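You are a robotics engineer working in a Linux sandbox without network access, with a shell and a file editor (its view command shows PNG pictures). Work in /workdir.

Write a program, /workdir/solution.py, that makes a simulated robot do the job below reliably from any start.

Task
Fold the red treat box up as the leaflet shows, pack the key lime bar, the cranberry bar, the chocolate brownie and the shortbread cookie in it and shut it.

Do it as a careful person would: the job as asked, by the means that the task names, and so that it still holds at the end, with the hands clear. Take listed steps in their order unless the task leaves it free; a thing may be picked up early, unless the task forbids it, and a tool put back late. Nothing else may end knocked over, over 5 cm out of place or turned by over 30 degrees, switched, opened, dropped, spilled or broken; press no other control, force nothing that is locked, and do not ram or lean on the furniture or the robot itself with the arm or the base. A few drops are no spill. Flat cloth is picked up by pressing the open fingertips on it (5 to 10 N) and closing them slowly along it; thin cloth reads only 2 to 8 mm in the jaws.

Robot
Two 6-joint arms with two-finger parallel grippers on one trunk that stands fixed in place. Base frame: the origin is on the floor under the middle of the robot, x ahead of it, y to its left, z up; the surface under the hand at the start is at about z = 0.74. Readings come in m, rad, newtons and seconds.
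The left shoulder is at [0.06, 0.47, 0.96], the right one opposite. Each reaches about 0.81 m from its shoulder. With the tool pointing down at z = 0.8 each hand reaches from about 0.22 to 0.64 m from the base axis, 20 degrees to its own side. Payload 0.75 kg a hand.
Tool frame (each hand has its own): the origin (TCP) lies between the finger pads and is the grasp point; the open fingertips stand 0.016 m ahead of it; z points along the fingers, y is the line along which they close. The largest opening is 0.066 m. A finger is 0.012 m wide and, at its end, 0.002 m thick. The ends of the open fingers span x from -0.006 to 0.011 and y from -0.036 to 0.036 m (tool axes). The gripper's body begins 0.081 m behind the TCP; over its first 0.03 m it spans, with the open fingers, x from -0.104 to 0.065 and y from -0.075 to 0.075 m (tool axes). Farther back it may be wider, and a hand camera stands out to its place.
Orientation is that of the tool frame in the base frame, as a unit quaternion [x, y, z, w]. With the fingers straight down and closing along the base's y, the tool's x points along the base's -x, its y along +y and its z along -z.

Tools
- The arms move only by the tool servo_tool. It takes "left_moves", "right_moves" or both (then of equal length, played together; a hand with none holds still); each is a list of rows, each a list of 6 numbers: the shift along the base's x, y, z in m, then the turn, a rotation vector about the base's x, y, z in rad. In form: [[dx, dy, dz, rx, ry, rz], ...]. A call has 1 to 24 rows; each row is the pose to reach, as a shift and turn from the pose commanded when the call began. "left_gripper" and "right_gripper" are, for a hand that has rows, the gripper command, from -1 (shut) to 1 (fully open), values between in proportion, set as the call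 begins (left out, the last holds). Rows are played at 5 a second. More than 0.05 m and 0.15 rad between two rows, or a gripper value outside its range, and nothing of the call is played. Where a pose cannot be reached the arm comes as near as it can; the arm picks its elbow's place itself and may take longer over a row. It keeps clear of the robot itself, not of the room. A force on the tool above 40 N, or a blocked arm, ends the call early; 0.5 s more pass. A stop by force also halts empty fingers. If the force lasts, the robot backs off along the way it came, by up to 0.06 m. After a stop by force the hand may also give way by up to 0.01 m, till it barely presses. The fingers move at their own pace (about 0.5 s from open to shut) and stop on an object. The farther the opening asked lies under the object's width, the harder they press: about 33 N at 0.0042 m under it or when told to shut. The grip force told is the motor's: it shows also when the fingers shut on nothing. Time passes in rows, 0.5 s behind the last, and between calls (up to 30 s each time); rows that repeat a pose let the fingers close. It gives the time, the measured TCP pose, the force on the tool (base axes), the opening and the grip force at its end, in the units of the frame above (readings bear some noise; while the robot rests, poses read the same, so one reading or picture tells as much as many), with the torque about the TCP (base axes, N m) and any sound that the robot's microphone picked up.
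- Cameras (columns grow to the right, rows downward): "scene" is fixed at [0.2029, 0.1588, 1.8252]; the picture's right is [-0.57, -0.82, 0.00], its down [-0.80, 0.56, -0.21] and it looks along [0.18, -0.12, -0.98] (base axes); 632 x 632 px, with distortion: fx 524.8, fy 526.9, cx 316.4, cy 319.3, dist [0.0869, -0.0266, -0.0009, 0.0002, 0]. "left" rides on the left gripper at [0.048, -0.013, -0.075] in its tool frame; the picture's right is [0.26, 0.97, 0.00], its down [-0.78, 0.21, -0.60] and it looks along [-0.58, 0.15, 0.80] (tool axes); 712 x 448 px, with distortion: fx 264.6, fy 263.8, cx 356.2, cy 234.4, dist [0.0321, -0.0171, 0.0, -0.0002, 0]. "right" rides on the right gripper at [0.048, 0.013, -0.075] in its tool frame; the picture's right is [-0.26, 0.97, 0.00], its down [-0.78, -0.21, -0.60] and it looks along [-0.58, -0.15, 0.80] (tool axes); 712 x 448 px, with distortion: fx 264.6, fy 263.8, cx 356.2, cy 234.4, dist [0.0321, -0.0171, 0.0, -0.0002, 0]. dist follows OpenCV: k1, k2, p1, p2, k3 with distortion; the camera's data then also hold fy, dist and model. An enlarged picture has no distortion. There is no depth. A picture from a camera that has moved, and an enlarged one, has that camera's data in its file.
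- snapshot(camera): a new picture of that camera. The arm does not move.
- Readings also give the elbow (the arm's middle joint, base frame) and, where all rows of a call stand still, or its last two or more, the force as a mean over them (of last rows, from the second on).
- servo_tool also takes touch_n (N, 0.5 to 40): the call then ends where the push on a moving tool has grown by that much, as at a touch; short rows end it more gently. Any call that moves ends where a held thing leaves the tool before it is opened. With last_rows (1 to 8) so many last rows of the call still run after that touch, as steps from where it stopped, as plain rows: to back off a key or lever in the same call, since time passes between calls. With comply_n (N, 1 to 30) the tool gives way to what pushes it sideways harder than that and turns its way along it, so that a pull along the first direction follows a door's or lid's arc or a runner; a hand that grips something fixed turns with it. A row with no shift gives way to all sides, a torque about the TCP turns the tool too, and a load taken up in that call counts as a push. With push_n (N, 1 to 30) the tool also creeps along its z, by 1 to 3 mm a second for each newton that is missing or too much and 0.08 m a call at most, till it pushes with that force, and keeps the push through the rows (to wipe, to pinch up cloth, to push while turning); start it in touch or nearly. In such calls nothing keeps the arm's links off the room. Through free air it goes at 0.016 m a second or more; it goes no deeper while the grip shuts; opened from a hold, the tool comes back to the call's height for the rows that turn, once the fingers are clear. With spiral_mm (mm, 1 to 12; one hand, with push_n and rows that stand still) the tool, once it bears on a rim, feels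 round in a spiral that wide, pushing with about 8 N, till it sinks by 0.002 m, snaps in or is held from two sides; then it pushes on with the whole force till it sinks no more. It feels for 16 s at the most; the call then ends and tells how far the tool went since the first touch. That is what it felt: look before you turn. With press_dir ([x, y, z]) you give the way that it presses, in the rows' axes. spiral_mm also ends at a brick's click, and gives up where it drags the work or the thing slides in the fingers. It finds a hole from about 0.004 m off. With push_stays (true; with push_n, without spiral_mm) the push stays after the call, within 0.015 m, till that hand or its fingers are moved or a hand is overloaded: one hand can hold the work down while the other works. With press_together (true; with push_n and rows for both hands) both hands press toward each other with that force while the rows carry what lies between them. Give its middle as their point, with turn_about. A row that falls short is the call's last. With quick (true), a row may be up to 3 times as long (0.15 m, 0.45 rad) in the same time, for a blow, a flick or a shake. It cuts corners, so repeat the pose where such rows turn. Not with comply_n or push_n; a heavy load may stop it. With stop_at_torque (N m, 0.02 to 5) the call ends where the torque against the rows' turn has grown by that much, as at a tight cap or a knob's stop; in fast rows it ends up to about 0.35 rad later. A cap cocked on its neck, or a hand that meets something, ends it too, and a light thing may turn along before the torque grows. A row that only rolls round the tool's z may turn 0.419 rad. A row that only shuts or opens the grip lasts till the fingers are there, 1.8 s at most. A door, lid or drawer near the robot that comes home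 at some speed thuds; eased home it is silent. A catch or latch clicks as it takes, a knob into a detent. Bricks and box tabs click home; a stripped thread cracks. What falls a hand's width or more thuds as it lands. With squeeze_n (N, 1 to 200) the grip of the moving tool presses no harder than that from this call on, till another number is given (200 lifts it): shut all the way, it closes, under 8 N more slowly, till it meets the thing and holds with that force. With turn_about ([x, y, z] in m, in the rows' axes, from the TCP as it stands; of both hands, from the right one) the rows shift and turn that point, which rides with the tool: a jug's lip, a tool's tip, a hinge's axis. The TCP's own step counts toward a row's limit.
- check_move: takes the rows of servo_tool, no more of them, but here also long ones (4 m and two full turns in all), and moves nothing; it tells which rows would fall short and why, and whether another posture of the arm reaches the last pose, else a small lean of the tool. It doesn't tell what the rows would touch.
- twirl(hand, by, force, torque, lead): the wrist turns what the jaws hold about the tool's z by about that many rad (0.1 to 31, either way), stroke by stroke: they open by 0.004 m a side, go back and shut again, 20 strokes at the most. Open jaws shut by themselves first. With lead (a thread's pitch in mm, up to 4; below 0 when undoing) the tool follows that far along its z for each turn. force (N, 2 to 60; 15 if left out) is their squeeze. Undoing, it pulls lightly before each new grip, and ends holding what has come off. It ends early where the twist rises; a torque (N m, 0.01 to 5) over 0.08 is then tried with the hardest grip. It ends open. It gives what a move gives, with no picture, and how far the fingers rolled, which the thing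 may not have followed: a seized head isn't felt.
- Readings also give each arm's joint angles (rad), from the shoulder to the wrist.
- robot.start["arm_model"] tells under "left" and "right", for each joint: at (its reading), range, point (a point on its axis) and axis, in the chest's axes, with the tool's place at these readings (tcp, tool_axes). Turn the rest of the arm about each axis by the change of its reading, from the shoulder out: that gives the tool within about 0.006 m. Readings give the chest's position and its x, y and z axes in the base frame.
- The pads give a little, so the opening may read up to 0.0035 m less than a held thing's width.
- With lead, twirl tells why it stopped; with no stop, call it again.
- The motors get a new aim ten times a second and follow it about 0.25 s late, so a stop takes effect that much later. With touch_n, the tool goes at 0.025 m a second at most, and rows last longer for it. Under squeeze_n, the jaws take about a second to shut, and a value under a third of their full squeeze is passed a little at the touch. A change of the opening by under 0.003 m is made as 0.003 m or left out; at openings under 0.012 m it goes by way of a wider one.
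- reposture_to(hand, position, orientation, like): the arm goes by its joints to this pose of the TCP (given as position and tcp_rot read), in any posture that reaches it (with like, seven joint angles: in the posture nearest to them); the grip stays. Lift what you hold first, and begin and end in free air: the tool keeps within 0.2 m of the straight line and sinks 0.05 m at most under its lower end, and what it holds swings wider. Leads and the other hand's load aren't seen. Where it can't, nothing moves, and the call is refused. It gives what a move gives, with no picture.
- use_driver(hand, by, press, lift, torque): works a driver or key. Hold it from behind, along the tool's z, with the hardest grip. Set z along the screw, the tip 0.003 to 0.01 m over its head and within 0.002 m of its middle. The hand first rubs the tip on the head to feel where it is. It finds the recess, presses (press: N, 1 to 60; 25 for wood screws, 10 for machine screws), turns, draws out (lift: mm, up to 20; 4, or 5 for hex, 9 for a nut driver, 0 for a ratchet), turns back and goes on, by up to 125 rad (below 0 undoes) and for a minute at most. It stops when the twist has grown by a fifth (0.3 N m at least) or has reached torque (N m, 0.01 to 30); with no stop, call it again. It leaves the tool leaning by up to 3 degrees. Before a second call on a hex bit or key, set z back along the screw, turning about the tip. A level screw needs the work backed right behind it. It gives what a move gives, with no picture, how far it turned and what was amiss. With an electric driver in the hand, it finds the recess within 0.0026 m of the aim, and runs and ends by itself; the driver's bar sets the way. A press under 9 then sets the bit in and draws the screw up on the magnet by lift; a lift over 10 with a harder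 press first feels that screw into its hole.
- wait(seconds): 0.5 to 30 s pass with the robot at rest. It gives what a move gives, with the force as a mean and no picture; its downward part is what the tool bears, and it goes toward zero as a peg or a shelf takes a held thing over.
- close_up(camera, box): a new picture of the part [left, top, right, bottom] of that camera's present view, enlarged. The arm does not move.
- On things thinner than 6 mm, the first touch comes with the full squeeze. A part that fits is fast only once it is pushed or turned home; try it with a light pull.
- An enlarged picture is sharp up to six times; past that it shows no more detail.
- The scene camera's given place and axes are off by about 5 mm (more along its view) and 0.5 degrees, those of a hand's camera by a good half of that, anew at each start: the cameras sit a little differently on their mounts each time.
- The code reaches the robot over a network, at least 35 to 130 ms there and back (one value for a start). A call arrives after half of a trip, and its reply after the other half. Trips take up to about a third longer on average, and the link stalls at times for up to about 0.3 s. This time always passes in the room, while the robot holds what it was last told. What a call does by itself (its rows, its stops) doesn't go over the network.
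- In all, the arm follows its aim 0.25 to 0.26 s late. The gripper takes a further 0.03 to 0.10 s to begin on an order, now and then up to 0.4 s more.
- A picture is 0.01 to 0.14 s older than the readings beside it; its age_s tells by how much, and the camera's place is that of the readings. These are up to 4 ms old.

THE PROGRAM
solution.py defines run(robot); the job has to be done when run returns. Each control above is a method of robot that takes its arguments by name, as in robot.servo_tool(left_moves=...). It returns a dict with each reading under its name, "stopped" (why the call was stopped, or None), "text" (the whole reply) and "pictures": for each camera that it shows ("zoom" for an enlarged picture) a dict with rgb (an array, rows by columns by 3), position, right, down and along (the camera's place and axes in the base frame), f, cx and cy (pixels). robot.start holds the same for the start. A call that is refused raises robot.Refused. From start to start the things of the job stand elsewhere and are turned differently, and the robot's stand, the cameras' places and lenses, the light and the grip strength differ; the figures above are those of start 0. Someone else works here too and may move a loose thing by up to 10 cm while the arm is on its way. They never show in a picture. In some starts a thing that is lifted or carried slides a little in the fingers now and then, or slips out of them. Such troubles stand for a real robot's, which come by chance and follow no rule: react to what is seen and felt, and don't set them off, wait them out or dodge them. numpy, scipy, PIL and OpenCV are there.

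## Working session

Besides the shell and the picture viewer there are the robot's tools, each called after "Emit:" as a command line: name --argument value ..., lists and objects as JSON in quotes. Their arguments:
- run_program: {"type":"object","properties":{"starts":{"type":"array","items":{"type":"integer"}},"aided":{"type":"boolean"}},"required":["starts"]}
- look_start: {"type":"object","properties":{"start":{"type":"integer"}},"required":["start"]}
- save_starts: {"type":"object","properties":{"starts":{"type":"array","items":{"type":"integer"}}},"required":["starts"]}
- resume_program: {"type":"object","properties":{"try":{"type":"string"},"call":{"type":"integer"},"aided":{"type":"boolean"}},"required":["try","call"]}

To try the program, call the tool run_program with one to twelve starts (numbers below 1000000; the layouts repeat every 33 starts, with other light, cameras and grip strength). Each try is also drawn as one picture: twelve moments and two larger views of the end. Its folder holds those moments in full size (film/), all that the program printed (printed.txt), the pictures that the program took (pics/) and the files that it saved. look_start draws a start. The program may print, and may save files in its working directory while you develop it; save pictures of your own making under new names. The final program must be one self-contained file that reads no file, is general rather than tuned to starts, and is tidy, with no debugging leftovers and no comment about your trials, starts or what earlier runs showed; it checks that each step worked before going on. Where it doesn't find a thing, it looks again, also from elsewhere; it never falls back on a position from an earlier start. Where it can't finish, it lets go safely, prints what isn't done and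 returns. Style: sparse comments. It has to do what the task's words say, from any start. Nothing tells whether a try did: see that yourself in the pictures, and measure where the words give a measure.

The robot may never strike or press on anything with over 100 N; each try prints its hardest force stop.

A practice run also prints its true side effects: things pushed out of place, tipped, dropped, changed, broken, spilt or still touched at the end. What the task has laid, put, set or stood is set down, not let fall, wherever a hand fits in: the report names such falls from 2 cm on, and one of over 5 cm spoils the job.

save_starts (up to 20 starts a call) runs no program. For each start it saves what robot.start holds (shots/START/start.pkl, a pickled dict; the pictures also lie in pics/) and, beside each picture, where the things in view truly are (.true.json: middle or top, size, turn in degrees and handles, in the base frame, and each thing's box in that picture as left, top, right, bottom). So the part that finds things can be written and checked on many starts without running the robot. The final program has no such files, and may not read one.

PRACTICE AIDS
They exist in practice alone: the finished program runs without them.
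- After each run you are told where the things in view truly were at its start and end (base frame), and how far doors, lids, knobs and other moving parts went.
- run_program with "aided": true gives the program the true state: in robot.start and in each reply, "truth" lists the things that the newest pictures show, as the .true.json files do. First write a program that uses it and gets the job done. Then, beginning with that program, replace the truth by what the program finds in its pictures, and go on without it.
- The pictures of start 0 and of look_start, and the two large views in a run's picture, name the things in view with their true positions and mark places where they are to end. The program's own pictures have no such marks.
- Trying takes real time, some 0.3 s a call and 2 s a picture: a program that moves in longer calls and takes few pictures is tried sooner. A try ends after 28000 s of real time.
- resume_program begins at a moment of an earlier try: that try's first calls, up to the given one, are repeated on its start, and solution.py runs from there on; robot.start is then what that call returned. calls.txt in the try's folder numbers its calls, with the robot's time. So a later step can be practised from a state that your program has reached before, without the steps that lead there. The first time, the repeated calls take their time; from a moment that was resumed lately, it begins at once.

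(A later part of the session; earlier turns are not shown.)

```bash
cd /workdir && cat lib/a_core.py
```

```text
"""Folds the red treat box, packs the four treats in it and shuts it."""
import cv2
import numpy as np
from scipy.optimize import least_squares
from scipy.spatial.transform import Rotation

UP = np.array([0.0, 0.0, 1.0])
HANDS = ("left", "right")


class Trouble(Exception):
    """A step cannot be done."""


def unit(v):
    v = np.asarray(v, float)
    return v / np.linalg.norm(v)


def cross(a, b):
    return np.array([a[1] * b[2] - a[2] * b[1], a[2] * b[0] - a[0] * b[2], a[0] * b[1] - a[1] * b[0]])


def rot(v):
    return cv2.Rodrigues(np.asarray(v, float))[0]


def rotvec(R):
    w = np.array([R[2, 1] - R[1, 2], R[0, 2] - R[2, 0], R[1, 0] - R[0, 1]]) / 2
    sine, cosine = np.linalg.norm(w), (np.trace(R) - 1) / 2
    if cosine < -0.9:
        return Rotation.from_matrix(R).as_rotvec()
    return w * (np.arctan2(sine, cosine) / sine if sine > 1e-9 else 1.0)


def orthonormal(M):
    U, _, V = np.linalg.svd(M)
    return U @ V


def frame(z, y):
    """Tool axes with the fingers along z, closing as nearly along y as can be."""
    z = unit(z)
    y = unit(np.asarray(y, float) - z * np.dot(y, z))
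    return np.column_stack([cross(y, z), y, z])


# ---------------------------------------------------------------- arms

TIP = np.array([0.004, 0.0, 0.0165])
JOINTS = [0, 1, 3, 4, 5, 6]
# Joint servos: stiffness, sag under the arm's weight, and the dead band of their friction.
STIFFNESS = np.array([120.0, 265.0, 227.0, 40.0, 120.0, 10.4])
SAG = np.array([[0, 3.46, -2.65, -0.9, -2.3, 0], [0, 2.2, 4.22, 6.2, 13.4, 0]]) / 1000
BAND = np.array([[5.8, 3.35, 10.7, 5.2, 3.3, 7.4], [0, 1.48, -0.4, 4.0, -1.5, 0]]) / 1000


class Pose:
    """Place of the fingertips' middle, the tool's axes, and the force to press with."""

    def __init__(self, p, R, force=(0, 0, 0)):
        self.p, self.R, self.force = np.array(p, float), R, np.array(force, float)

    def shifted(self, by):
        return Pose(self.p + by, self.R, self.force)

    def pressing(self, force):
        return Pose(self.p, self.R, force)

    def toward(self, other, part):
        return Pose(self.p + (other.p - self.p) * part, rot(rotvec(other.R @ self.R.T) * part) @ self.R,
                    self.force + (other.force - self.force) * part)


class Arm:
    """Kinematics of one arm. True angles are the motors' readings plus `offsets`."""

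    UPPER, CRANK, FORE, TOOL = 0.30586, 0.19611, 0.3, 0.1997

    def __init__(self, name, start):
        model = start["arm_model"][name]
        self.name = name
        self.range = np.array(model["range"])[JOINTS]
        self.shoulder = np.array(model["point"][1]) + np.round(start["chest position"], 3)
        self.sense = np.sign(model["axis"][0][2])
        self.offsets, self.shift = np.zeros(6), np.zeros(3)
        self.side, self.force = np.zeros(6), np.zeros(3)
        self.update(start)
        self.aim, self.command = self.read, self.measured
        camera, (p, R) = start["pictures"][name], self.chain(self.read)[:2]
        self.given_mount = (R.T @ (camera["position"] - p),
                            R.T @ orthonormal(np.column_stack([camera[k] for k in ("right", "down", "along")])))
        self.mount_error = np.zeros(6)

    def chain(self, q):
        """TCP place and axes, and each joint's axis and a point on it."""
        waist = rot(UP * self.sense * q[0])
        fore = waist @ rot([0, q[1] + q[2], 0])
        rolled = fore @ rot(UP * self.sense * q[3])
        R = rolled @ rot([0, q[4], 0]) @ rot(UP * self.sense * q[5])
        elbow = self.shoulder + waist @ [np.sin(q[1] + self.CRANK), 0, np.cos(q[1] + self.CRANK)] * self.UPPER
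        wrist = elbow + fore[:, 2] * self.FORE
        axes = np.array([UP * self.sense, waist[:, 1], waist[:, 1], fore[:, 2] * self.sense, rolled[:, 1],
                         R[:, 2] * self.sense])
        return wrist + R[:, 2] * self.TOOL, R, axes, np.array([self.shoulder] * 2 + [elbow] + [wrist] * 3)

    def pose(self, read):
        """True pose of the fingertips at these motor angles."""
        p, R = self.chain(read + self.offsets)[:2]
        return Pose(p + self.shift + R @ TIP, R)

    def camera(self, read):
        """True place and axes of the hand's camera at these motor angles."""
        p, R = self.chain(read + self.offsets)[:2]
        return (p + self.shift + R @ (self.given_mount[0] + self.mount_error[:3]),
                R @ rot(self.mount_error[3:]) @ self.given_mount[1])

    def calibrate(self, sightings):
        """Fits the arm's errors to sightings: motor angles, camera place, axes and their covariance."""
        prior = np.repeat([0.05, 0.015, 0.0035, 0.005], [6, 3, 3, 3])
        noise = np.diag(np.repeat([0.0005, 0.003], 3) ** 2)
        whiten = [np.linalg.inv(np.linalg.cholesky(s[3] + noise)) for s in sightings]

        def misfits(x):
            self.offsets, self.shift, self.mount_error = x[:6], x[6:9], x[9:]
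            rows = []
            for (read, p, R, _), W in zip(sightings, whiten):
                place, axes = self.camera(read)
                rows.append(W @ np.r_[place - p, rotvec(axes @ R.T)])
            return np.r_[np.ravel(rows), x / prior]

        x = least_squares(misfits, np.r_[self.offsets, self.shift, self.mount_error], x_scale=prior).x
        x = least_squares(misfits, x, x_scale=prior, loss="cauchy", f_scale=2).x
        return np.linalg.norm(misfits(x)[:-15].reshape(-1, 6), axis=1)

    def solve(self, pose, near=None):
        """Motor angles for a true pose, next to `near` or with the forearm least twisted; None if out of reach."""
        wrist = pose.p - pose.R @ (TIP + UP * self.TOOL) - self.shift - self.shoulder
        cosine = (wrist @ wrist - self.UPPER ** 2 - self.FORE ** 2) / (2 * self.UPPER * self.FORE)
        if abs(cosine) > 0.995:
            return None
        bend, heading = np.arccos(cosine), np.arctan2(wrist[1], wrist[0])
        upper = np.arctan2(np.hypot(*wrist[:2]), wrist[2]) - np.arctan2(
            self.FORE * np.sin(bend), self.UPPER + self.FORE * cosine)
        M = rot([0, -upper - bend, 0]) @ rot(-UP * heading) @ pose.R
        options = [np.array([heading * self.sense, upper - self.CRANK, bend + self.CRANK,
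                             np.arctan2(s * M[1, 2], s * M[0, 2]) * self.sense, s * np.arccos(min(M[2, 2], 1.0)),
                             np.arctan2(s * M[2, 1], -s * M[2, 0]) * self.sense]) - self.offsets for s in (1, -1)]
        options = [q for q in options if np.all(q > self.range[:, 0] + 0.05) and np.all(q < self.range[:, 1] - 0.05)
                   and (near is None or abs(q - near).max() < 0.9)]
        return min(options, key=lambda q: abs(q[3]) + 0.3 * abs(q[5]), default=None)

    def goal(self):
        return self.pose(self.aim).pressing(self.force)

    def actual(self):
        return self.pose(self.read)

    def weight(self, q):
        """Torque of the arm's own weight on each joint."""
        p, R, axes, points = self.chain(q)
        masses = ((1, (points[1] + points[2]) / 2, 0.8), (2, (points[2] + points[4]) / 2, 0.75),
                  (5, p - R @ [0.01, 0, 0.11], 0.8))
        torque = np.zeros(6)
        for last, centre, mass in masses:
            torque[:last + 1] += (np.cross(axes, centre - points) @ UP)[:last + 1] * -9.81 * mass
        return torque

    def lead(self, q, side, force):
        """The TCP pose to command so that the soft joints come to rest at q, pressing with force."""
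        weight = self.weight(q)
        p, R, axes, points = self.chain(q)
        load = np.cross(axes, p + R @ TIP - points) @ force
        aim = q - SAG[0] - SAG[1] * weight + side * (BAND[0] + BAND[1] * abs(weight)) + load / STIFFNESS
        return self.chain(np.clip(aim, self.range[:, 0] + 0.005, self.range[:, 1] - 0.005))[:2]

    def head_for(self, q, force):
        self.side = np.clip(self.side + (q - self.aim) / 0.002, -1, 1)
        self.aim, self.force, self.command = q, force, self.lead(q, self.side, force)
        return self.command

    def push(self):
        """The force that the fingertips put on things, judged from how far the joints lag."""
        p, R, axes, points = self.chain(self.read)
        levers, weights = np.cross(axes, p + R @ TIP - points), 1 / (STIFFNESS * BAND[0])
        return self.force + np.linalg.lstsq(levers * weights[:, None], (self.aim - self.read) * STIFFNESS * weights)[0]

    def update(self, reply):
        self.opening = reply[self.name + "_gripper_width"]
        self.felt = np.array(reply[self.name + "_force"])
        self.measured = (np.array(reply[self.name + "_position"]),
                         Rotation.from_quat(reply[self.name + "_tcp_rot"]).as_matrix())
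        coarse = np.array(reply[self.name + "_joint angles"])[JOINTS]
        # The position reads finer than the angles do.
        p, _, axes, points = self.chain(coarse)
        self.read = coarse + np.linalg.pinv(np.cross(axes, p - points).T, 1e-3) @ (self.measured[0] - p)


class Body:
    """Moves both arms along true poses, making up for sag and friction."""

    def __init__(self, robot):
        self.robot = robot
        self.arms = {hand: Arm(hand, robot.start) for hand in HANDS}
        self.take(robot.start)

    def __getitem__(self, hand):
        return self.arms[hand]

    def take(self, reply):
        self.reply = reply
        for arm in self.arms.values():
            arm.update(reply)

    def anchor(self, hand, q):
        """Goes to q by the joints, after which the commanded pose is known exactly."""
        arm = self[hand]
        arm.side, arm.force = np.where(abs(q - arm.read) > 0.02, np.sign(q - arm.read), arm.side), np.zeros(3)
        p, R = arm.lead(q, arm.side, arm.force)
        self.take(self.robot.reposture_to(hand=hand, position=p.tolist(), like=np.insert(q, 2, 0).tolist(),
                                          orientation=Rotation.from_matrix(R).as_quat().tolist()))
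        arm.aim, arm.command = q, (p, R)

    def trace(self, hand, legs, start=None):
        """Rows (angles, force) for straight legs, each a Pose or (Pose, metres a row)."""
        arm = self[hand]
        q, force = (arm.aim, arm.force) if start is None else start
        here, rows = arm.pose(q).pressing(force), []
        for leg in legs:
            to, step = leg if isinstance(leg, tuple) else (leg, 0.035)
            count = max(1, int(np.ceil(max(np.linalg.norm(to.p - here.p) / step,
                                           np.linalg.norm(rotvec(to.R @ here.R.T)) / min(0.12, step * 15),
                                           np.linalg.norm(to.force - here.force) / 6) - 0.01)))
            for i in range(1, count + 1):
                pose = here.toward(to, i / count)
                q = arm.solve(pose, q)
                if q is None:
                    raise Trouble(f"the {hand} hand cannot reach {np.round(pose.p, 3)}")
                rows.append((q, pose.force))
            here = to
        return rows

    def swing(self, hand, q, start=None):
        """Rows that go to q straight in joint space."""
        arm = self[hand]
        first = arm.aim if start is None else start
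        poses = [arm.pose(first + (q - first) * part) for part in np.linspace(0, 1, 9)]
        count = int(np.ceil(8 * max(max(np.linalg.norm(b.p - a.p) / 0.04, np.linalg.norm(rotvec(b.R @ a.R.T)) / 0.125)
                                    for a, b in zip(poses, poses[1:]))))
        count = max(count, int(abs(q - first).max() / 0.25) + 1)
        return [(first + (q - first) * i / count, np.zeros(3)) for i in range(1, count + 1)]

    def open(self, hand, opening):
        if abs(self[hand].opening - opening) > 0.002:
            self.play({}, {hand: opening}, squeeze_n=200)

    def move(self, grip=None, **legs):
        return self.play({hand: self.trace(hand, way) for hand, way in legs.items()}, grip)

    def play(self, rows, grip=None, **options):
        """Plays rows of one or both arms; the shorter list waits at its end."""
        rows = dict(rows)
        for hand in grip or {}:
            options[hand + "_gripper"] = float(np.clip(grip[hand] / 0.033 - 1, -1, 1))
            rows.setdefault(hand, [(self[hand].aim, self[hand].force)])
        commands, origins = [], {hand: self[hand].command for hand in rows}
        for i in range(max(len(way) for way in rows.values())):
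            ends = {hand: (self[hand].command, self[hand].head_for(*way[min(i, len(way) - 1)]))
                    for hand, way in rows.items()}
            count = 1 + int(max(max(np.linalg.norm(b[0] - a[0]) / 0.049, np.linalg.norm(rotvec(b[1] @ a[1].T)) / 0.145)
                                for a, b in ends.values()))
            commands += [{hand: (a[0] + (b[0] - a[0]) * part, rot(rotvec(b[1] @ a[1].T) * part) @ a[1])
                          for hand, (a, b) in ends.items()} for part in np.arange(1, count + 1) / count]
        for first in range(0, len(commands), 24):
            batch = commands[first:first + 24]
            moves = {hand + "_moves": [np.r_[row[hand][0] - p, rotvec(row[hand][1] @ R.T)].tolist() for row in batch]
                     for hand, (p, R) in origins.items()}
            origins = batch[-1]
            self.take(self.robot.servo_tool(**moves, **options))
            options = {}
            if self.reply["stopped"]:
                for arm in self.arms.values():
                    arm.aim, arm.command, arm.force = arm.read, arm.measured, np.zeros(3)
                raise Trouble(self.reply["stopped"])
        return self.reply

    def wait(self, seconds):
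        self.take(self.robot.wait(seconds=seconds))

    def look(self, camera, box=None):
        if box is None:
            return self.robot.snapshot(camera=camera)["pictures"][camera]
        return self.robot.close_up(camera=camera, box=[int(v) for v in box])["pictures"]["zoom"]
```

```bash
cd /workdir && cat lib/b_see.py
```

```text
# ---------------------------------------------------------------- the box and its pictures

TABLE, CARD = 0.74, 0.003
SIDES = {1: "near", -1: "far"}


def panel_table():
    """Name: parent, outward direction and distance of the crease, and outline on the flat blank (mm)."""
    def whole(half):
        return half + [(-x, y) for x, y in half[::-1]]

    panels = {
        "floor": (None, (0, 0), 0, whole([(86.5, -81.5), (86.5, 81.5)])),
        "front": ("floor", (0, -1), 81.5, whole([(86.5, -81.5), (86.5, -129.6)])),
        "top": ("front", (0, -1), 129.6, whole([(83.5, -129.6), (83.1, -136.4)])),
        "inner": ("top", (0, -1), 136.4, whole([(83.1, -136.4), (80.3, -181.3), (65.8, -181.3), (62.4, -184.4),
                                               (32.4, -184.4), (29.3, -181.3)])),
        "back": ("floor", (0, 1), 81.5, whole([(86.1, 81.5), (86.1, 129.5)])),
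        "lid": ("back", (0, 1), 129.5, whole([(82.6, 129.5), (82.6, 282.7)])),
        "flap": ("lid", (0, 1), 282.7, whole([(76.6, 282.7), (64.8, 321.3)]))}
    for s, side in SIDES.items():
        for name, parent, way, crease, outline in (
                ("side", "floor", (s, 0), 86.5, [(86.5, -78.1), (133.7, -78.1), (133.7, 78.1), (86.5, 78.1)]),
                ("front ear", side + " side", (0, -1), 78.1,
                 [(89.5, -78.1), (131.7, -78.1), (131.7, -117.5), (121.6, -137.1), (89.5, -137.1)]),
                ("back ear", side + " side", (0, 1), 78.1,
                 [(89.5, 78.1), (131.9, 78.1), (131.9, 112.3), (121.7, 132.7), (89.5, 132.7)]),
                ("wing", "lid", (s, 0), 81.9, [(82.6, 135.6), (89.5, 137.3), (97, 142), (105.6, 151.3), (113.5, 163.3),
                                               (121.3, 179), (121.3, 259), (82.6, 275.3)])):
            panels[f"{side} {name}"] = (parent, way, crease, [(s * x, y) for x, y in outline])
    return {name: (parent, np.array([*way, 0.0]), crease / 1000, np.array(outline) / 1000)
            for name, (parent, way, crease, outline) in panels.items()}


PANELS = panel_table()
NAMES = list(PANELS)


def label_map():
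    labels = np.full((2400, 1200), -1, np.int16)
    for i, (_, _, _, outline) in enumerate(PANELS.values()):
        cv2.fillPoly(labels, [np.round((outline + [0.15, 0.25]) * 4000).astype(np.int32)], i)
    return labels


def edge_samples():
    """Points on the panels' edges, the edges' directions, and the panels' numbers."""
    rows = []
    for i, (_, _, _, outline) in enumerate(PANELS.values()):
        for a, b in zip(outline, np.roll(outline, 1, 0)):
            length = np.linalg.norm(b - a)
            for part in np.arange(0.003, length - 0.0025, 0.004) / length:
                rows += [[*(a + (b - a) * part), z, *unit(b - a), 0, i] for z in (0, CARD)]
    rows = np.array(rows)
    return rows[:, :3], rows[:, 3:6], rows[:, 6].astype(int)


LABELS = label_map()
EDGE_POINTS, EDGE_WAYS, EDGE_PANELS = edge_samples()


class Box:
    """Place of the floor's middle, its axes (x to the near side, y to the lid) and the creases' angles."""

    def __init__(self, p, R, angles=None):
        self.p, self.R, self.angles = np.array(p, float), R, dict.fromkeys(NAMES, 0.0) | (angles or {})

    @property
    def yaw(self):
        return np.arctan2(self.R[1, 0], self.R[0, 0]) % (2 * np.pi)

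    def at(self, x, y, z=0):
        return self.p + self.R @ [x, y, z] / 1000

    def way(self, x, y, z=0):
        return self.R @ np.array([x, y, z], float)

    def local(self, p):
        return (p - self.p) @ self.R * 1000

    def folded(self, angles):
        return Box(self.p, self.R, self.angles | angles)

    def frames(self):
        """For each panel: its turn and shift from the flat blank, and its crease's axis and a point on it."""
        frames = {"floor": (self.R, self.p, None, None)}
        for name, (parent, way, crease, _) in list(PANELS.items())[1:]:
            R, t = frames[parent][:2]
            axis, pivot = cross(way, UP), way * crease + UP * CARD / 2
            turn = rot(axis * np.radians(self.angles[name]))
            frames[name] = (R @ turn, t + R @ (pivot - turn @ pivot), R @ axis, t + R @ pivot)
        return frames

    def hits(self, origin, rays):
        """For each ray, the number of the first panel that it meets (or -1), and how many ray lengths away."""
        first, reach = np.full(len(rays), -1), np.full(len(rays), np.inf)
        for i, (R, t, _, _) in enumerate(self.frames().values()):
            start, ways = (origin - t) @ R, rays @ R
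            for z in (0, CARD / 2, CARD):
                s = (z - start[2]) / (ways[:, 2] + 1e-12)
                cell = np.clip(np.round((start[:2] + s[:, None] * ways[:, :2] + [0.15, 0.25]) * 4000), 0, [1199, 2399])
                met = (LABELS[cell[:, 1].astype(int), cell[:, 0].astype(int)] == i) & (s > 0) & (s < reach)
                first[met], reach[met] = i, s[met]
        return first, reach


def redness(rgb):
    """About 0.75 on the red card, and about 0.1 on wood and on all that is grey."""
    logs = np.log(rgb + 6.0)
    return logs[..., 0] - 1.5 * logs[..., 1] + 0.5 * logs[..., 2]


class View:
    """A picture and its camera."""

    def __init__(self, picture):
        self.picture = picture
        self.R = orthonormal(np.column_stack([picture[k] for k in ("right", "down", "along")]))
        self.p = np.array(picture["position"], float)
        self.rgb = cv2.GaussianBlur(picture["rgb"].astype(np.float32), (0, 0), 0.8)

    def project(self, points):
        """Pixels of points; far outside the picture for those behind the camera."""
        local, lens = (np.asarray(points) - self.p) @ self.R, self.picture
        x, y = np.moveaxis(local[..., :2] / np.maximum(local[..., 2:], 1e-4), -1, 0)
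        k1, k2, p1, p2 = lens.get("dist", [0] * 4)[:4]
        r2 = np.minimum(x * x + y * y, 2.8 if lens["f"] < 400 else 1.2)
        gain = 1 + k1 * r2 + k2 * r2 * r2
        x, y = x * gain + 2 * p1 * x * y + p2 * (r2 + 2 * x * x), y * gain + p1 * (r2 + 2 * y * y) + 2 * p2 * x * y
        pixels = np.stack([lens["f"] * x + lens["cx"], lens.get("fy", lens["f"]) * y + lens["cy"]], -1)
        return np.where(local[..., 2:] > 0.01, np.clip(pixels, -9999, 9999), -9999)

    def shows(self, pixels, margin=3):
        return np.all((pixels > margin) & (pixels < np.array(self.rgb.shape[1::-1]) - margin - 1), -1)

    def colours(self, pixels):
        return cv2.remap(self.rgb, *np.moveaxis(pixels.astype(np.float32), -1, 0), cv2.INTER_LINEAR)

    def outline_misfit(self, box, reach):
        """Points of the box's silhouette with their outward normals, panels, pixels a metre,
        and how many pixels farther out the picture shows the edge (nan where it shows none)."""
        frames = list(box.frames().values())
        R, t = (np.array([f[k] for f in frames])[EDGE_PANELS] for k in (0, 1))
        points, ways = np.einsum("nij,nj->ni", R, EDGE_POINTS) + t, np.einsum("nij,nj->ni", R, EDGE_WAYS)
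        keep = self.shows(self.project(points))
        points, ways, panels = points[keep], ways[keep], EDGE_PANELS[keep]
        rays = points - self.p
        normals = np.cross(rays, ways)
        normals /= np.linalg.norm(normals, axis=1)[:, None] + 1e-12
        wide = np.maximum(np.linalg.norm(rays, axis=1)[:, None] * 4 / self.picture["f"], 0.004)
        free = box.hits(self.p, np.vstack([rays + normals * by for by in (0.0005, wide, -0.0005, -wide)]))[0] < 0
        free = free.reshape(2, 2, -1).all(1)
        keep = free[0] != free[1]
        points, ways, panels, normals = (a[keep] for a in (points, ways, panels, normals * (free[0] * 2 - 1)[:, None]))
        if not len(points):
            return points, normals, panels, np.zeros(0), np.zeros(0)
        pixels = self.project(points)
        across = (self.project(points + ways * 1e-4) - pixels)[:, ::-1] * [-1, 1]
        across /= np.linalg.norm(across, axis=1)[:, None] + 1e-12
        gains = ((self.project(points + normals * 1e-4) - pixels) * across).sum(1) * 1e4
        across, gains = across * np.sign(gains)[:, None], abs(gains)
        steps = np.arange(-reach - 3, reach + 3.1, 0.5)
        line = pixels[:, None] + steps[:, None] * across[:, None]
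        colours = self.colours(line)
        red, signal = redness(colours), colours[..., 0] - 1.35 * colours[..., 1]
        warm = np.log((colours[..., 0] + 6) / (colours[..., 2] + 6)) > 0.25
        backed = warm | (colours.mean(-1) > 90)
        valid = (red[:, :-12] > 0.45) & (red[:, 12:] < 0.4) & (backed & self.shows(line))[:, 12:]
        score = np.where(valid, signal[:, 4:-8] - signal[:, 8:-4], 0) * np.exp(-0.5 * (steps[6:-6] / reach) ** 2)
        best, rows = score.argmax(1), np.arange(len(points))
        near = best[:, None] + 6 + np.arange(-4, 5)
        slopes = np.maximum(signal[rows[:, None], near - 1] - signal[rows[:, None], near + 1], 0) ** 2 + 1e-9
        misfit = (slopes * steps[near]).sum(1) / slopes.sum(1)
        return points, normals, panels, gains, np.where(score[rows, best] > 4, misfit, np.nan)


def robust_step(J, misfit, prior, behind, scale):
    """Least squares that heeds outliers less and less; gives the step, its information and the inliers."""
    step = np.zeros(len(prior))
    for width in scale * np.array([3, 2, 1.4, 1, 1, 1]):
        weights = 1 / (1 + ((misfit - J @ step) / width) ** 2) ** 2 / scale ** 2
        information = J.T @ (J * weights[:, None]) + np.diag(prior ** -2.0)
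        step = np.linalg.solve(information, J.T @ (weights * misfit) + behind / prior ** 2)
    return step, information, abs(misfit - J @ step) < 1.5 * scale


def fit_view(view, box, reaches=(36, 28, 20, 12, 6, 4, 3, 3)):
    """Moves the view's camera till the box's outline fits. Gives the fit's information and its inliers."""
    information, inliers = np.zeros((6, 6)), np.zeros(0)
    for reach in reaches:
        points, normals, _, gains, misfit = view.outline_misfit(box, reach)
        found = np.isfinite(misfit)
        J = -np.hstack([normals, np.cross(points - view.p, normals)])[found] * gains[found, None]
        step, information, inliers = robust_step(J, misfit[found], np.repeat([0.004, 0.03], 3), 0, max(0.6, reach / 5))
        view.p, view.R = view.p + step[:3], rot(step[3:]) @ view.R
    return information, int(inliers.sum())


def top_view(view, z, xs, ys):
    """The picture as seen from straight above on the plane z, and where that is within the picture."""
    pixels = view.project(np.stack(np.broadcast_arrays(xs[:, None], ys[None, :], z), -1))
    return view.colours(pixels), view.shows(pixels)


def find_blank(views):
    """The flat blank that best matches the red in these views, and the share of it that was seen."""
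    cell, span = 0.005, 68
    xs, ys = np.arange(-0.1, 1.0, cell), np.arange(-0.7, 0.8, cell)
    votes = np.zeros((len(xs), len(ys)), np.float32)
    for view in views:
        colours, seen = top_view(view, TABLE + CARD, xs, ys)
        wood = np.log((colours[..., 0] + 6) / (colours[..., 2] + 6)) > 0.4
        votes += np.where(redness(colours) > 0.42, 1, -1.0 * wood) * seen
    votes = np.clip(votes, -1, 1)
    offsets = np.stack(np.meshgrid(*[np.arange(-span, span + 1) * cell] * 2, indexing="ij"), -1)
    best = (-np.inf, None)
    for yaw in np.radians(np.arange(90, 270, 2)):
        R = rot(UP * yaw)
        cells = np.clip((offsets @ R[:2, :2] + [0.15, 0.25]) * 4000, 0, [1199, 2399]).astype(int)
        shape = (LABELS[cells[..., 1], cells[..., 0]] >= 0).astype(np.float32)
        rim = cv2.dilate(shape, np.ones((7, 7))) - shape
        scores = cv2.matchTemplate(votes, shape, cv2.TM_CCORR) - cv2.matchTemplate(np.maximum(votes, 0), rim, cv2.TM_CCORR)
        i, j = np.unravel_index(scores.argmax(), scores.shape)
        if scores[i, j] / shape.sum() > best[0]:
            best = (scores[i, j] / shape.sum(), Box([xs[i + span], ys[j + span], TABLE], R))
    return best[1], best[0]


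def fit_box(views, box, creases=(), shift=0.01, turn=0.08, bend=15, reaches=(16, 10, 6, 4, 3, 3)):
    """The box moved on the table, and with these creases bent, so that its outline fits the views.
    Also gives the spread of x, y, yaw and the angles, and the number of inliers."""
    prior, moved = np.array([shift, shift, turn] + [bend] * len(creases), float), np.zeros(3 + len(creases))
    for reach in reaches:
        frames, rows, misfits = box.frames(), [], []
        for view in views:
            points, normals, panels, gains, misfit = view.outline_misfit(box, reach)
            columns = [normals[:, 0], normals[:, 1], np.cross(points - box.p, normals)[:, 2]]
            for name in creases:
                axis, pivot = frames[name][2:]
                columns.append(np.cross(points - pivot, normals) @ axis * np.radians(carried(name)[panels]))
            found = np.isfinite(misfit)
            rows.append((np.array(columns) * gains).T[found])
            misfits.append(misfit[found])
        step, information, inliers = robust_step(np.vstack(rows), np.concatenate(misfits), prior, -moved,
                                                 max(1.0, reach / 4))
        moved += step
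        box = Box(box.p + [*step[:2], 0], rot(UP * step[2]) @ box.R,
                  box.angles | {name: box.angles[name] + by for name, by in zip(creases, step[3:])})
    return box, np.sqrt(np.diag(np.linalg.inv(information))), int(inliers.sum())


def carried(crease):
    """For each panel, 1 if it moves with this crease."""
    def hangs_on(name):
        return name is not None and (name == crease or hangs_on(PANELS[name][0]))

    return np.array([float(hangs_on(name)) for name in NAMES])
```

```bash
cd /workdir && cat lib/c_cal.py; cat lib/dev.py; cat exp/e13.py
```

```text
# ---------------------------------------------------------------- the job

def leaning(arm, p, tilt, aside=0, roll=0):
    """Tool axes at p, tilted away from the shoulder and to the left, then rolled (degrees)."""
    out = unit((p - arm.shoulder) * [1, 1, 0])
    left = cross(UP, out)
    z = unit(out * np.tan(np.radians(tilt)) + left * np.tan(np.radians(aside)) - UP)
    return rot(-z * np.radians(roll)) @ frame(z, left)


def touching(p, axes, force=(0, 0, 0)):
    """The pose at which the lower corner of slanted fingertips is as high as p."""
    return Pose(p + UP * 0.0045 * abs(axes[2, 0]), axes, force)


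class Job:
    def __init__(self, robot):
        self.body = Body(robot)
        self.scene = View(robot.start["pictures"]["scene"])
        self.scene_turn, self.scene_shift = np.eye(3), np.zeros(3)
        self.box = None

    def view(self, camera, part=None):
        """A new picture, with its camera where it truly is."""
        view = View(self.body.look(camera, part))
        if camera == "scene":
            view.p, view.R = view.p + self.scene_shift, self.scene_turn @ view.R
        else:
            arm = self.body[camera]
            view.p, view.R = arm.camera(arm.read)
        return view

    def rest_angles(self, hand):
        arm = self.body[hand]
        p = np.array([0.33, 0.38 if hand == "left" else -0.38, 0.98])
        return arm.solve(Pose(p, leaning(arm, p, 0, roll=0)))

    def survey(self):
        for hand in HANDS[::-1]:
            self.body.anchor(hand, self.rest_angles(hand))
        self.scene = self.view("scene")
        box, share = find_blank([self.scene])
        if share < 0.5:
            raise Trouble("the flat box was not found")
        self.box = fit_box([self.scene], box, reaches=(6, 4, 3, 3))[0]
        view = self.locate(reaches=(8, 5, 3, 3))[0]
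        p, R = view.p, view.R
        fit_view(view, self.box, (5, 3, 3, 3))
        self.scene_shift, self.scene_turn = view.p - p, view.R @ R.T

    def calibrate(self, hand):
        """Finds the arm's errors from pictures of the flat box."""
        arm, sightings = self.body[hand], []
        turn = 1 if hand == "left" else -1
        for along, height, tilt, aside, roll in (
                (60, 0.2, 0, 0, 0), (60, 0.12, 25, 20, -40), (20, 0.16, 15, -25, -85), (40, 0.1, 35, 0, -15),
                (0, 0.13, 20, 25, 45), (30, 0.17, 10, 0, 90), (60, 0.1, 0, -20, 30), (0, 0.2, 30, 0, 140),
                (-30, 0.09, 30, 0, 0)):
            target = self.box.at(0, 40 - turn * along)
            for extra in range(0, 30, 5):
                R = leaning(arm, target, tilt + extra, turn * aside, turn * roll)
                sight = R @ unit([-0.2, 0, 1])
                p = target + sight * height / sight[2]
                q = arm.solve(Pose(np.minimum(p, [0.46, 1, 2]), R))
                if q is not None and abs(q[4]) > 0.25:
                    break
            else:
                continue
            self.body.anchor(hand, q)
            view = self.view(hand)
            information, count = fit_view(view, self.box, (36, 28, 20, 12, 6, 4, 3, 3)[min(len(sightings), 2):])
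            if count > 60:
                sightings.append((arm.read, view.p, view.R, np.linalg.inv(information)))
                misfits = arm.calibrate(sightings)
        self.rest(hand)

    def locate(self, **options):
        """Finds the box anew in the scene camera's picture."""
        corners = self.scene.project([self.box.at(x, y) for x in (-170, 170) for y in (-220, 350)])
        view = self.view("scene", np.clip(np.r_[corners.min(0), corners.max(0)], 0, 631))
        self.box, spread, count = fit_box([view], self.box, **options)
        return view, spread, count

    def tool(self, lean_x, lean_y, camera):
        """Tool axes with the fingers slanted along the box's x and y (degrees), the hand camera on that side."""
        fingers = self.box.way(*np.tan(np.radians([lean_x, lean_y])), -1)
        return frame(fingers, cross(fingers, self.box.way(*camera)))

    def approach(self, hand, pose, opening, height=0.05):
        """Brings the hand over the pose, with its fingers this far apart."""
        q = self.body[hand].solve(pose.shifted(UP * height))
        if q is None:
            raise Trouble(f"the {hand} hand cannot reach {np.round(pose.p, 3)}")
        self.body.open(hand, opening)
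        self.body.anchor(hand, q)

    def press(self, force, **poses):
        self.body.move(**{hand: [pose.shifted(UP * 0.008), (pose, 0.004), pose.pressing(-UP * force)]
                          for hand, pose in poses.items()})

    def lift(self, *hands, height=0.07):
        """Eases off where the hands are, and raises them."""
        spots = {hand: Pose(self.body[hand].actual().p, self.body[hand].goal().R) for hand in hands}
        self.body.move(**{hand: [here, (here.shifted(UP * 0.008), 0.004), here.shifted(UP * height)]
                          for hand, here in spots.items()})

    def rest(self, *hands):
        for hand in hands:
            self.body.anchor(hand, self.rest_angles(hand))

    def drag_box(self, goal):
        """Slides the box to its goal under both hands' fingertips."""
        spots = {"left": (self.box.at(0, -105, 2), self.tool(-15, 15, (0, -1))),
                 "right": (self.box.at(0, 150, 2), self.tool(-15, -25, (0, 1)))}
        spots = {hand: touching(*spot) for hand, spot in spots.items()}
        for hand, pose in spots.items():
            self.approach(hand, pose, 0)
        self.press(9, **spots)
        turn, rows = rotvec(goal.R @ self.box.R.T), {hand: [] for hand in HANDS}
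        count = 2 + int((np.linalg.norm(goal.p - self.box.p) + 0.15 * np.linalg.norm(turn)) / 0.007)
        for hand, pose in spots.items():
            points = [self.box.p + (goal.p - self.box.p) * part + rot(turn * part) @ (pose.p - self.box.p)
                      for part in np.linspace(0, 1, count + 1)]
            rows[hand] = [Pose(b, pose.R, unit(b - a + UP * 1e-5) * 3.5 - UP * 9) for a, b in zip(points, points[1:])]
        self.body.move(**rows)
        self.lift(*HANDS)
        self.rest(*HANDS)
        self.box = Box(goal.p, goal.R, self.box.angles)
        self.locate(reaches=(40, 24, 12, 6, 4, 3, 3), shift=0.03)

    def hold(self, hand, x, y, force, lean=35):
        """Pins the box to the table with shut fingers."""
        way = 1 if hand == "left" else -1
        pose = touching(self.box.at(x, y, 1.5), self.tool(0, way * lean, (0, -way)))
        self.approach(hand, pose, 0, 0.07)
        self.press(force, **{hand: pose})

    def prise(self, hand, crease, axes):
        """Gives a flat flap a first set: one fingertip pins the card behind the crease, the other squeezes the
        flap's edge, and the hand tilts about the first. Tells whether the edge came along."""
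        arm = self.body[hand]

        def astride(inner, tilt, opening, force=(0, 0, 0)):
            turn = crease.turn(tilt)
            return Pose(inner + turn @ crease.out * opening / 2, turn @ axes, force)

        start = astride(crease.at(crease.width - 0.059, -0.0005), -2.5, 0.066)
        self.approach(hand, start, 0.066)
        self.press(20, **{hand: start})
        self.body.play({hand: [(arm.aim, arm.force)] * 4}, {hand: 0.045}, squeeze_n=11)
        opening, here = arm.opening, arm.actual()
        inner = here.p - crease.out * opening / 2
        inner[2] = TABLE + 0.002
        force = -crease.out * 3 - UP * 21
        self.body.move(**{hand: [(astride(inner, tilt, opening - 0.002, force), 0.006) for tilt in (0, 8, 16, 23)]})
        self.body.wait(2)
        held = arm.opening > 0.042
        SAY('prise', self, hand, crease, opening)
        self.body.move(**{hand: [(astride(inner, tilt, opening - 0.001, -UP * 18), 0.008) for tilt in (16, 9)]})
        self.body.open(hand, 0.066)
        self.lift(hand)
        self.rest(hand)
        return held

    def hook(self, hand, crease, axes, gap=11):
        """Sets one open finger under a prised flap's edge. Gives the finger's pose for each angle of the flap."""
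        upright = np.degrees(np.arctan2(-axes[2, 2], -axes[:, 2] @ crease.out))
        outer = axes[:, 1] * np.sign(axes[:, 1] @ crease.out) * 0.033

        def pose(angle, pull=0, squeeze=0, depth=0.009):
            radial, onward = crease.turn(angle) @ crease.out, crease.turn(angle) @ UP
            edge = crease.at(0, -CARD / 2) + radial * crease.width - onward * CARD / 2
            tip = edge - crease.turn(max(angle, upright)) @ crease.out * depth
            return touching(tip - outer, axes, onward * pull - radial * squeeze)

        start = pose(gap).shifted(crease.out * 0.008)
        self.approach(hand, start, 0.066, 0.07)
        self.body.move(**{hand: [start.shifted(UP * 0.015), (start, 0.005), (pose(gap, 0, 3), 0.004)]})
        SAY('hooked', self, hand, crease)
        return pose

    def overfold(self, hand, crease, axes, angle):
        """Lays a prised flap over to this angle, keeps it there till the crease has set, and lets it back."""
        arm, pose, pull = self.body[hand], self.hook(hand, crease, axes), 0.22 / (crease.width - 0.005)
        self.body.move(**{hand: [(pose(a, pull * min(a / 40, 1), np.interp(a, [40, 80], [4, 0])), 0.008)
                                 for a in np.linspace(18, angle, 19)]})
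        self.body.wait(1)
        SAY('arc', self, hand, crease)
        lag = (arm.goal().p - arm.actual().p) @ crease.turn(angle) @ UP
        self.body.move(**{hand: [pose(angle, pull + np.clip(lag * 1500, -4, 6))]})
        self.body.wait(7)
        SAY('dwelt', self, hand, crease)
        self.body.move(**{hand: [(pose(a, pull * max(a - 95, 0) / 70), 0.012) for a in np.linspace(angle, 72, 8)[1:]]})
        self.lift(hand)

    def fold_ear(self, hand, side, end, axes, angle):
        """Sweeps an ear in with shut fingers, far past square, so that it springs back to square."""
        def pose(degrees, radius=36, push=0):
            sine, cosine = np.sin(np.radians(degrees)), np.cos(np.radians(degrees))
            onward = self.box.way(-side * cosine, -end * sine)
            tip = self.box.at(side * (89 - radius * sine), end * (78 + radius * cosine), 30)
            return Pose(tip - onward * (bulge(axes, onward, 0.017) + CARD / 2), axes, onward * push)

        name = f"{SIDES[side]} {'front' if end < 0 else 'back'} ear"
        start = pose(0).shifted(self.box.way(side * 0.02, 0))
        self.approach(hand, start, 0)
        self.body.move(**{hand: [start, *[(pose(a, push=1.5), 0.009) for a in np.linspace(0, angle, 14)]]})
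        self.body.wait(6)
        SAY('ear', self, hand, name, ang(self, SIDES[side] + ' side'))
        self.body.move(**{hand: [(pose(a), 0.012) for a in np.linspace(angle, 70, 7)[1:]]})
        self.lift(hand, height=0.05)

    def raise_front(self):
        """Stands the front wall up against the ears, and bends its upper part inward."""
        crease = Crease(self.box, "front", 0, 0.0998)
        pose = self.hook("left", crease, self.tool(0, 30, (1, 0)), gap=5)
        for part in np.array_split(np.linspace(9, 126, 24), 4):
            self.body.move(left=[(pose(a, np.interp(a, [0, 20, 95, 115], [0, 2.5, 3, 5]), np.interp(a, [20, 50], [2, 0]),
                                       np.interp(a, [10, 40, 100, 126], [0.009, 0.014, 0.014, 0.022])), 0.012) for a in part])
            SAY(f'front {part[-1]:.0f}', self, 'left', crease, ang(self, 'top'), ang(self, 'inner'))
        self.body.wait(4)
        self.body.move(left=[(pose(a, depth=0.016), 0.015) for a in np.linspace(115, 62, 8)])
        self.lift("left", height=0.05)

    def roll_front(self):
        """One finger rolls the inner wall down over the ears while the other backs the front wall, till they pinch."""
        axes = self.tool(0, 0, (1, 0))

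        def pose(y, z, opening, force=(0, 0, 0)):
            return Pose(self.box.at(0, y - opening / 2, z), axes, self.box.way(*force))

        def on_wall(degrees):
            sine, cosine = np.sin(np.radians(degrees)), np.cos(np.radians(degrees))
            return -74.7 + 36 * cosine + 1.5 * sine, 49.6 - 36 * sine + 1.5 * cosine

        self.approach("left", pose(-132, 80, 66), 0.066, 0.04)
        self.body.move(left=[pose(-132, 80, 66), (pose(-75, 84, 66, (0, 3, 0)), 0.012)])
        SAY('roll', self, 'left', 'front', ang(self, 'top'), ang(self, 'inner'))
        for part in ((-70, -55, -40), (-25, -10, 5, 18)):
            self.body.move(left=[(pose(*on_wall(a), 66, (0, -6 * np.sin(np.radians(min(a, -15))), -6 * np.cos(np.radians(a)))), 0.01)
                                 for a in part])
            SAY(f'roll {part[-1]}', self, 'left', 'front', ang(self, 'top'), ang(self, 'inner'))
        for a in (18, 30, 42, 53, 63, 72, 80, 88):
            y, z = on_wall(a)
            opening = y + 83 - 0.087 * max(40 - z, 0)
            rows = self.body.trace("left", [(pose(y, z, opening, (0, 4, -6 * np.cos(np.radians(a)))), 0.008)])
            self.body.play({"left": rows}, {"left": opening / 1000})
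            SAY(f'pinch {a} {opening:.1f}', self, 'left', 'front', ang(self, 'top'), ang(self, 'inner'), self.body.reply['left_grip_force'])
        self.body.play({"left": rows[-1:] * 4}, {"left": 0})
        SAY('shut', self, 'left', 'front', ang(self, 'top'), ang(self, 'inner'), self.body.reply['left_grip_force'])
        self.body.move(left=[self.body["left"].goal().pressing((0, 0, 0))])
        self.body.open("left", 0.05)
        self.lift("left")


def bulge(axes, way, rise):
    """How far the shut fingers stand out that way from their tip, up to this height over it."""
    back = np.linspace(0, 0.04, 21)[:, None]
    corners = np.vstack([([x, y, 0] + back * [wider, np.sign(y) * 0.435, -1]) @ axes.T
                         for x, wider in ((-0.0045, -0.39), (0.0045, 0.21)) for y in (-0.002, 0.002)])
    return (corners[corners[:, 2] < rise] @ way).max()


class Crease:
    """A crease of a panel that lies on the table, at one place along it."""

    def __init__(self, box, name, along, width=None):
        _, way, distance, outline = PANELS[name]
        self.name, self.out, self.width = name, box.R @ way, width or (outline @ way[:2]).max() - distance
        self.origin = box.p + self.out * distance + box.R @ abs(cross(way, UP)) * along / 1000 + UP * CARD

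    def at(self, out, up):
        return self.origin + self.out * out + UP * up

    def turn(self, degrees):
        return rot(cross(self.out, UP) * np.radians(degrees))


# ---- dev only
import pickle, sys
np.set_printoptions(precision=4, suppress=True, linewidth=200)
LOG = []; EXTRA = []
class Spy:
    def __init__(s, robot):
        s.robot = robot; s.start = robot.start; s.Refused = robot.Refused; s.n = 0; s.off = np.zeros(3); s.truth = robot.start.get('truth')
        LOG.append(('start', {}, robot.start))
    def __getattr__(s, name):
        def call(**kw):
            r = getattr(s.robot, name)(**kw); s.n += 1
            if r.get('truth'): s.truth = r['truth']
            EXTRA.extend(l[-70:] for l in r.get('text', '').split('\n') if l and not l.startswith(('left_', 'right_', 'chest', 'clock', 'left joints allow', 'right joints allow')) and name in ('servo_tool', 'wait', 'reposture_to'))
            LOG.append((name, kw, r)); return r
        return call
def save(): pickle.dump(LOG, open('log.pkl', 'wb'))
def short(n): return ''.join(w[0].upper()+w[1:2] for w in n.replace('red treat box','').split())
def angles(spy):
    return ' '.join(f"{short(t['name'])}={t['now']:.0f}" for t in spy.truth or [] if 'now' in t and abs(t['now']) > 0.9) + ' box ' + ' '.join(f"{t['centre']} {t['yaw']} tilt {t['tilt']}" for t in spy.truth or [] if t['name'] == 'red treat box')
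def pix(pic, P):
    q = (np.asarray(P) - pic['position']) @ np.array([pic['right'], pic['down'], pic['along']]).T
    return np.array([pic['f'] * q[0] / q[2] + pic['cx'], pic['f'] * q[1] / q[2] + pic['cy']])
def zoom(b, P, size=0.3):
    sc = b.robot.start['pictures']['scene']; c = pix(sc, P); w = sc['f'] * size / 2 / np.linalg.norm(P - sc['position'])
    return b.look('scene', [c[0]-w, c[1]-w, c[0]+w, c[1]+w])
def err(b, h): return f"{h[0]}err {((b[h].actual().p - b[h].goal().p) * 1000).round(1)} F {b[h].felt}"
def lean(arm, p, tilt, y):
    out = unit((p - arm.shoulder) * [1, 1, 0]); t = np.radians(tilt)
    return frame(out * np.sin(t) - UP * np.cos(t), y)
sd = lambda a: np.sin(np.radians(a)); cd = lambda a: np.cos(np.radians(a))
NPIC = [0]
def overlay(view, box, name=None):
    o = view.picture['rgb'].copy(); P, N, K, G, M = view.outline_misfit(box, 3)
    for u, m in zip(view.project(P), M): cv2.circle(o, (int(u[0]+.5), int(u[1]+.5)), 0, (0,255,0) if abs(m) < 1.2 else (0,255,255))
    NPIC[0] += 1; cv2.imwrite(name or f'ov{NPIC[0]:02d}.png', o[..., ::-1])
def DBG(*a): pass

import os
def _get(o): return {k: v for k, v in o.__dict__.items() if k not in ('robot',)}
def checkpoint(j, name):
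    spy = j.body.robot; d = dict(job={k: v for k, v in j.__dict__.items() if k != 'body'}, arms={h: _get(a) for h, a in j.body.arms.items()}, n=spy.n, off=spy.off)
    d['job'] = {k: (('Box', v.__dict__) if isinstance(v, Box) else ('View', v.__dict__) if isinstance(v, View) else ('raw', v)) for k, v in d['job'].items()}
    pickle.dump(d, open(f'ck_{name}.pkl', 'wb')); print(f'[ck {name}: call {spy.n}]')
def restore(robot, run, name):
    d = pickle.load(open(f'/workdir/runs/{run}/ck_{name}.pkl', 'rb')); spy = Spy(robot); spy.n = d['n']; spy.off = d['off']
    j = Job.__new__(Job)
    for k, (kind, v) in d['job'].items():
        if kind != 'raw': o = globals()[kind].__new__(globals()[kind]); o.__dict__.update(v); v = o
        setattr(j, k, v)
    j.body = b = Body.__new__(Body); b.robot = spy; b.arms = {}; b.reply = None
    for h, v in d['arms'].items(): a = b.arms[h] = Arm.__new__(Arm); a.__dict__.update(v)
    return j
TRUE = {'near side':'right side','far side':'left side','near front ear':'right front ear','far front ear':'left front ear','near back ear':'right back ear','far back ear':'left back ear','front':'front wall','top':'wall top','inner':'inner wall','back':'back wall','lid':'lid','flap':'lid flap','near wing':'right lid wing','far wing':'left lid wing'}
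def ang(j, n): return ([t['now'] for t in j.body.robot.truth or [] if t['name'] == 'red treat box ' + TRUE[n]] + [np.nan])[0]
def zm(j, x=0, y=0, size=0.33, z=0):
    P = j.box.at(x, y, z); c = j.scene.project(P); w = j.scene.picture['f'] * size / 2 / np.linalg.norm(P - j.scene.p)
    return j.view('scene', np.clip([c[0]-w, c[1]-w, c[0]+w, c[1]+w], 0, 631))
def loc(j, h, f=0): a = j.body[h].actual(); return j.box.local(a.p + f*a.R[:,1]*j.body[h].opening/2).round(1)
def felt(j, h): return f'F{(j.body[h].felt @ j.box.R).round(0)} P{(j.body[h].push() @ j.box.R).round(0)}'
def tr(j):
    out = ' '.join(f"{n}={ang(j,n):.0f}" for n in TRUE if abs(ang(j,n)) > 0.9)
    for t in j.body.robot.truth or []:
        if t['name'] == 'red treat box': out += f" box {j.box.local(np.array(t['centre']) + j.body.robot.off).round(0)} {(t['yaw'] - np.degrees(j.box.yaw) + 180) % 360 - 180:.1f} tilt {t['tilt']}"
    return out
def setoff(j):
    spy = j.body.robot
    for t in spy.truth or []:
        if t['name'] == 'red treat box': spy.off = j.box.p - t['centre']

DRY = False
def SAY(tag, j, h, crease=None, *more):
    if DRY: return
    a = j.body[h]; sg = 1; name = getattr(crease, 'name', crease)
    if hasattr(crease, 'out'): sg = np.sign(a.actual().R[:,1] @ crease.out)
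    if name and np.isnan(ang(j, name)):
        R, t = j.box.frames()[name][:2]; c = j.box.local(R @ np.r_[PANELS[name][3].mean(0), 0] + t); zm(j, c[0], c[1], 0.2, c[2])
    print(tag, f't{j.body.reply["clock"]:.0f} w{a.opening*1000:.1f}', loc(j,h,sg), 'e', ((a.actual().p-a.goal().p)@j.box.R*1000).round(0), 'F', (a.felt@j.box.R).round(0), ang(j,name) if name else '', *more, *EXTRA)
    EXTRA.clear()
def run(robot):
    j = restore(robot, '016_start18', 'cal'); b = j.body
    def look(*names):
        v, sp, n = j.locate(creases=names); print('SEEN', j.box.p.round(4), np.degrees(j.box.yaw).round(1), [round(j.box.angles[k]) for k in names], n, '| true', tr(j))
    try:
        j.drag_box(Box([0.415, 0.125, TABLE], rot(UP*np.pi))); print(j.box.p, np.degrees(j.box.yaw), tr(j)); checkpoint(j, 'placed')
        for n in ('far side', 'near side'):
            print(j.prise('left', Crease(j.box, n, -10), j.tool(0, 8, (0, -1)))); j.box.angles[n] = 12; look()
        checkpoint(j, 'prised')
        for n, along, lean in (('far side', -30, (15, 30)), ('near side', -25, (-15, 42))):
            j.hold('right', 0, 50, 22, 40); SAY('hold', j, 'right')
            j.overfold('left', Crease(j.box, n, along), j.tool(*lean, (0, -1)), 148); j.lift('right'); j.rest(*HANDS); j.box.angles[n] = 85; look(n)
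        checkpoint(j, 'sides')
    finally: save()
```

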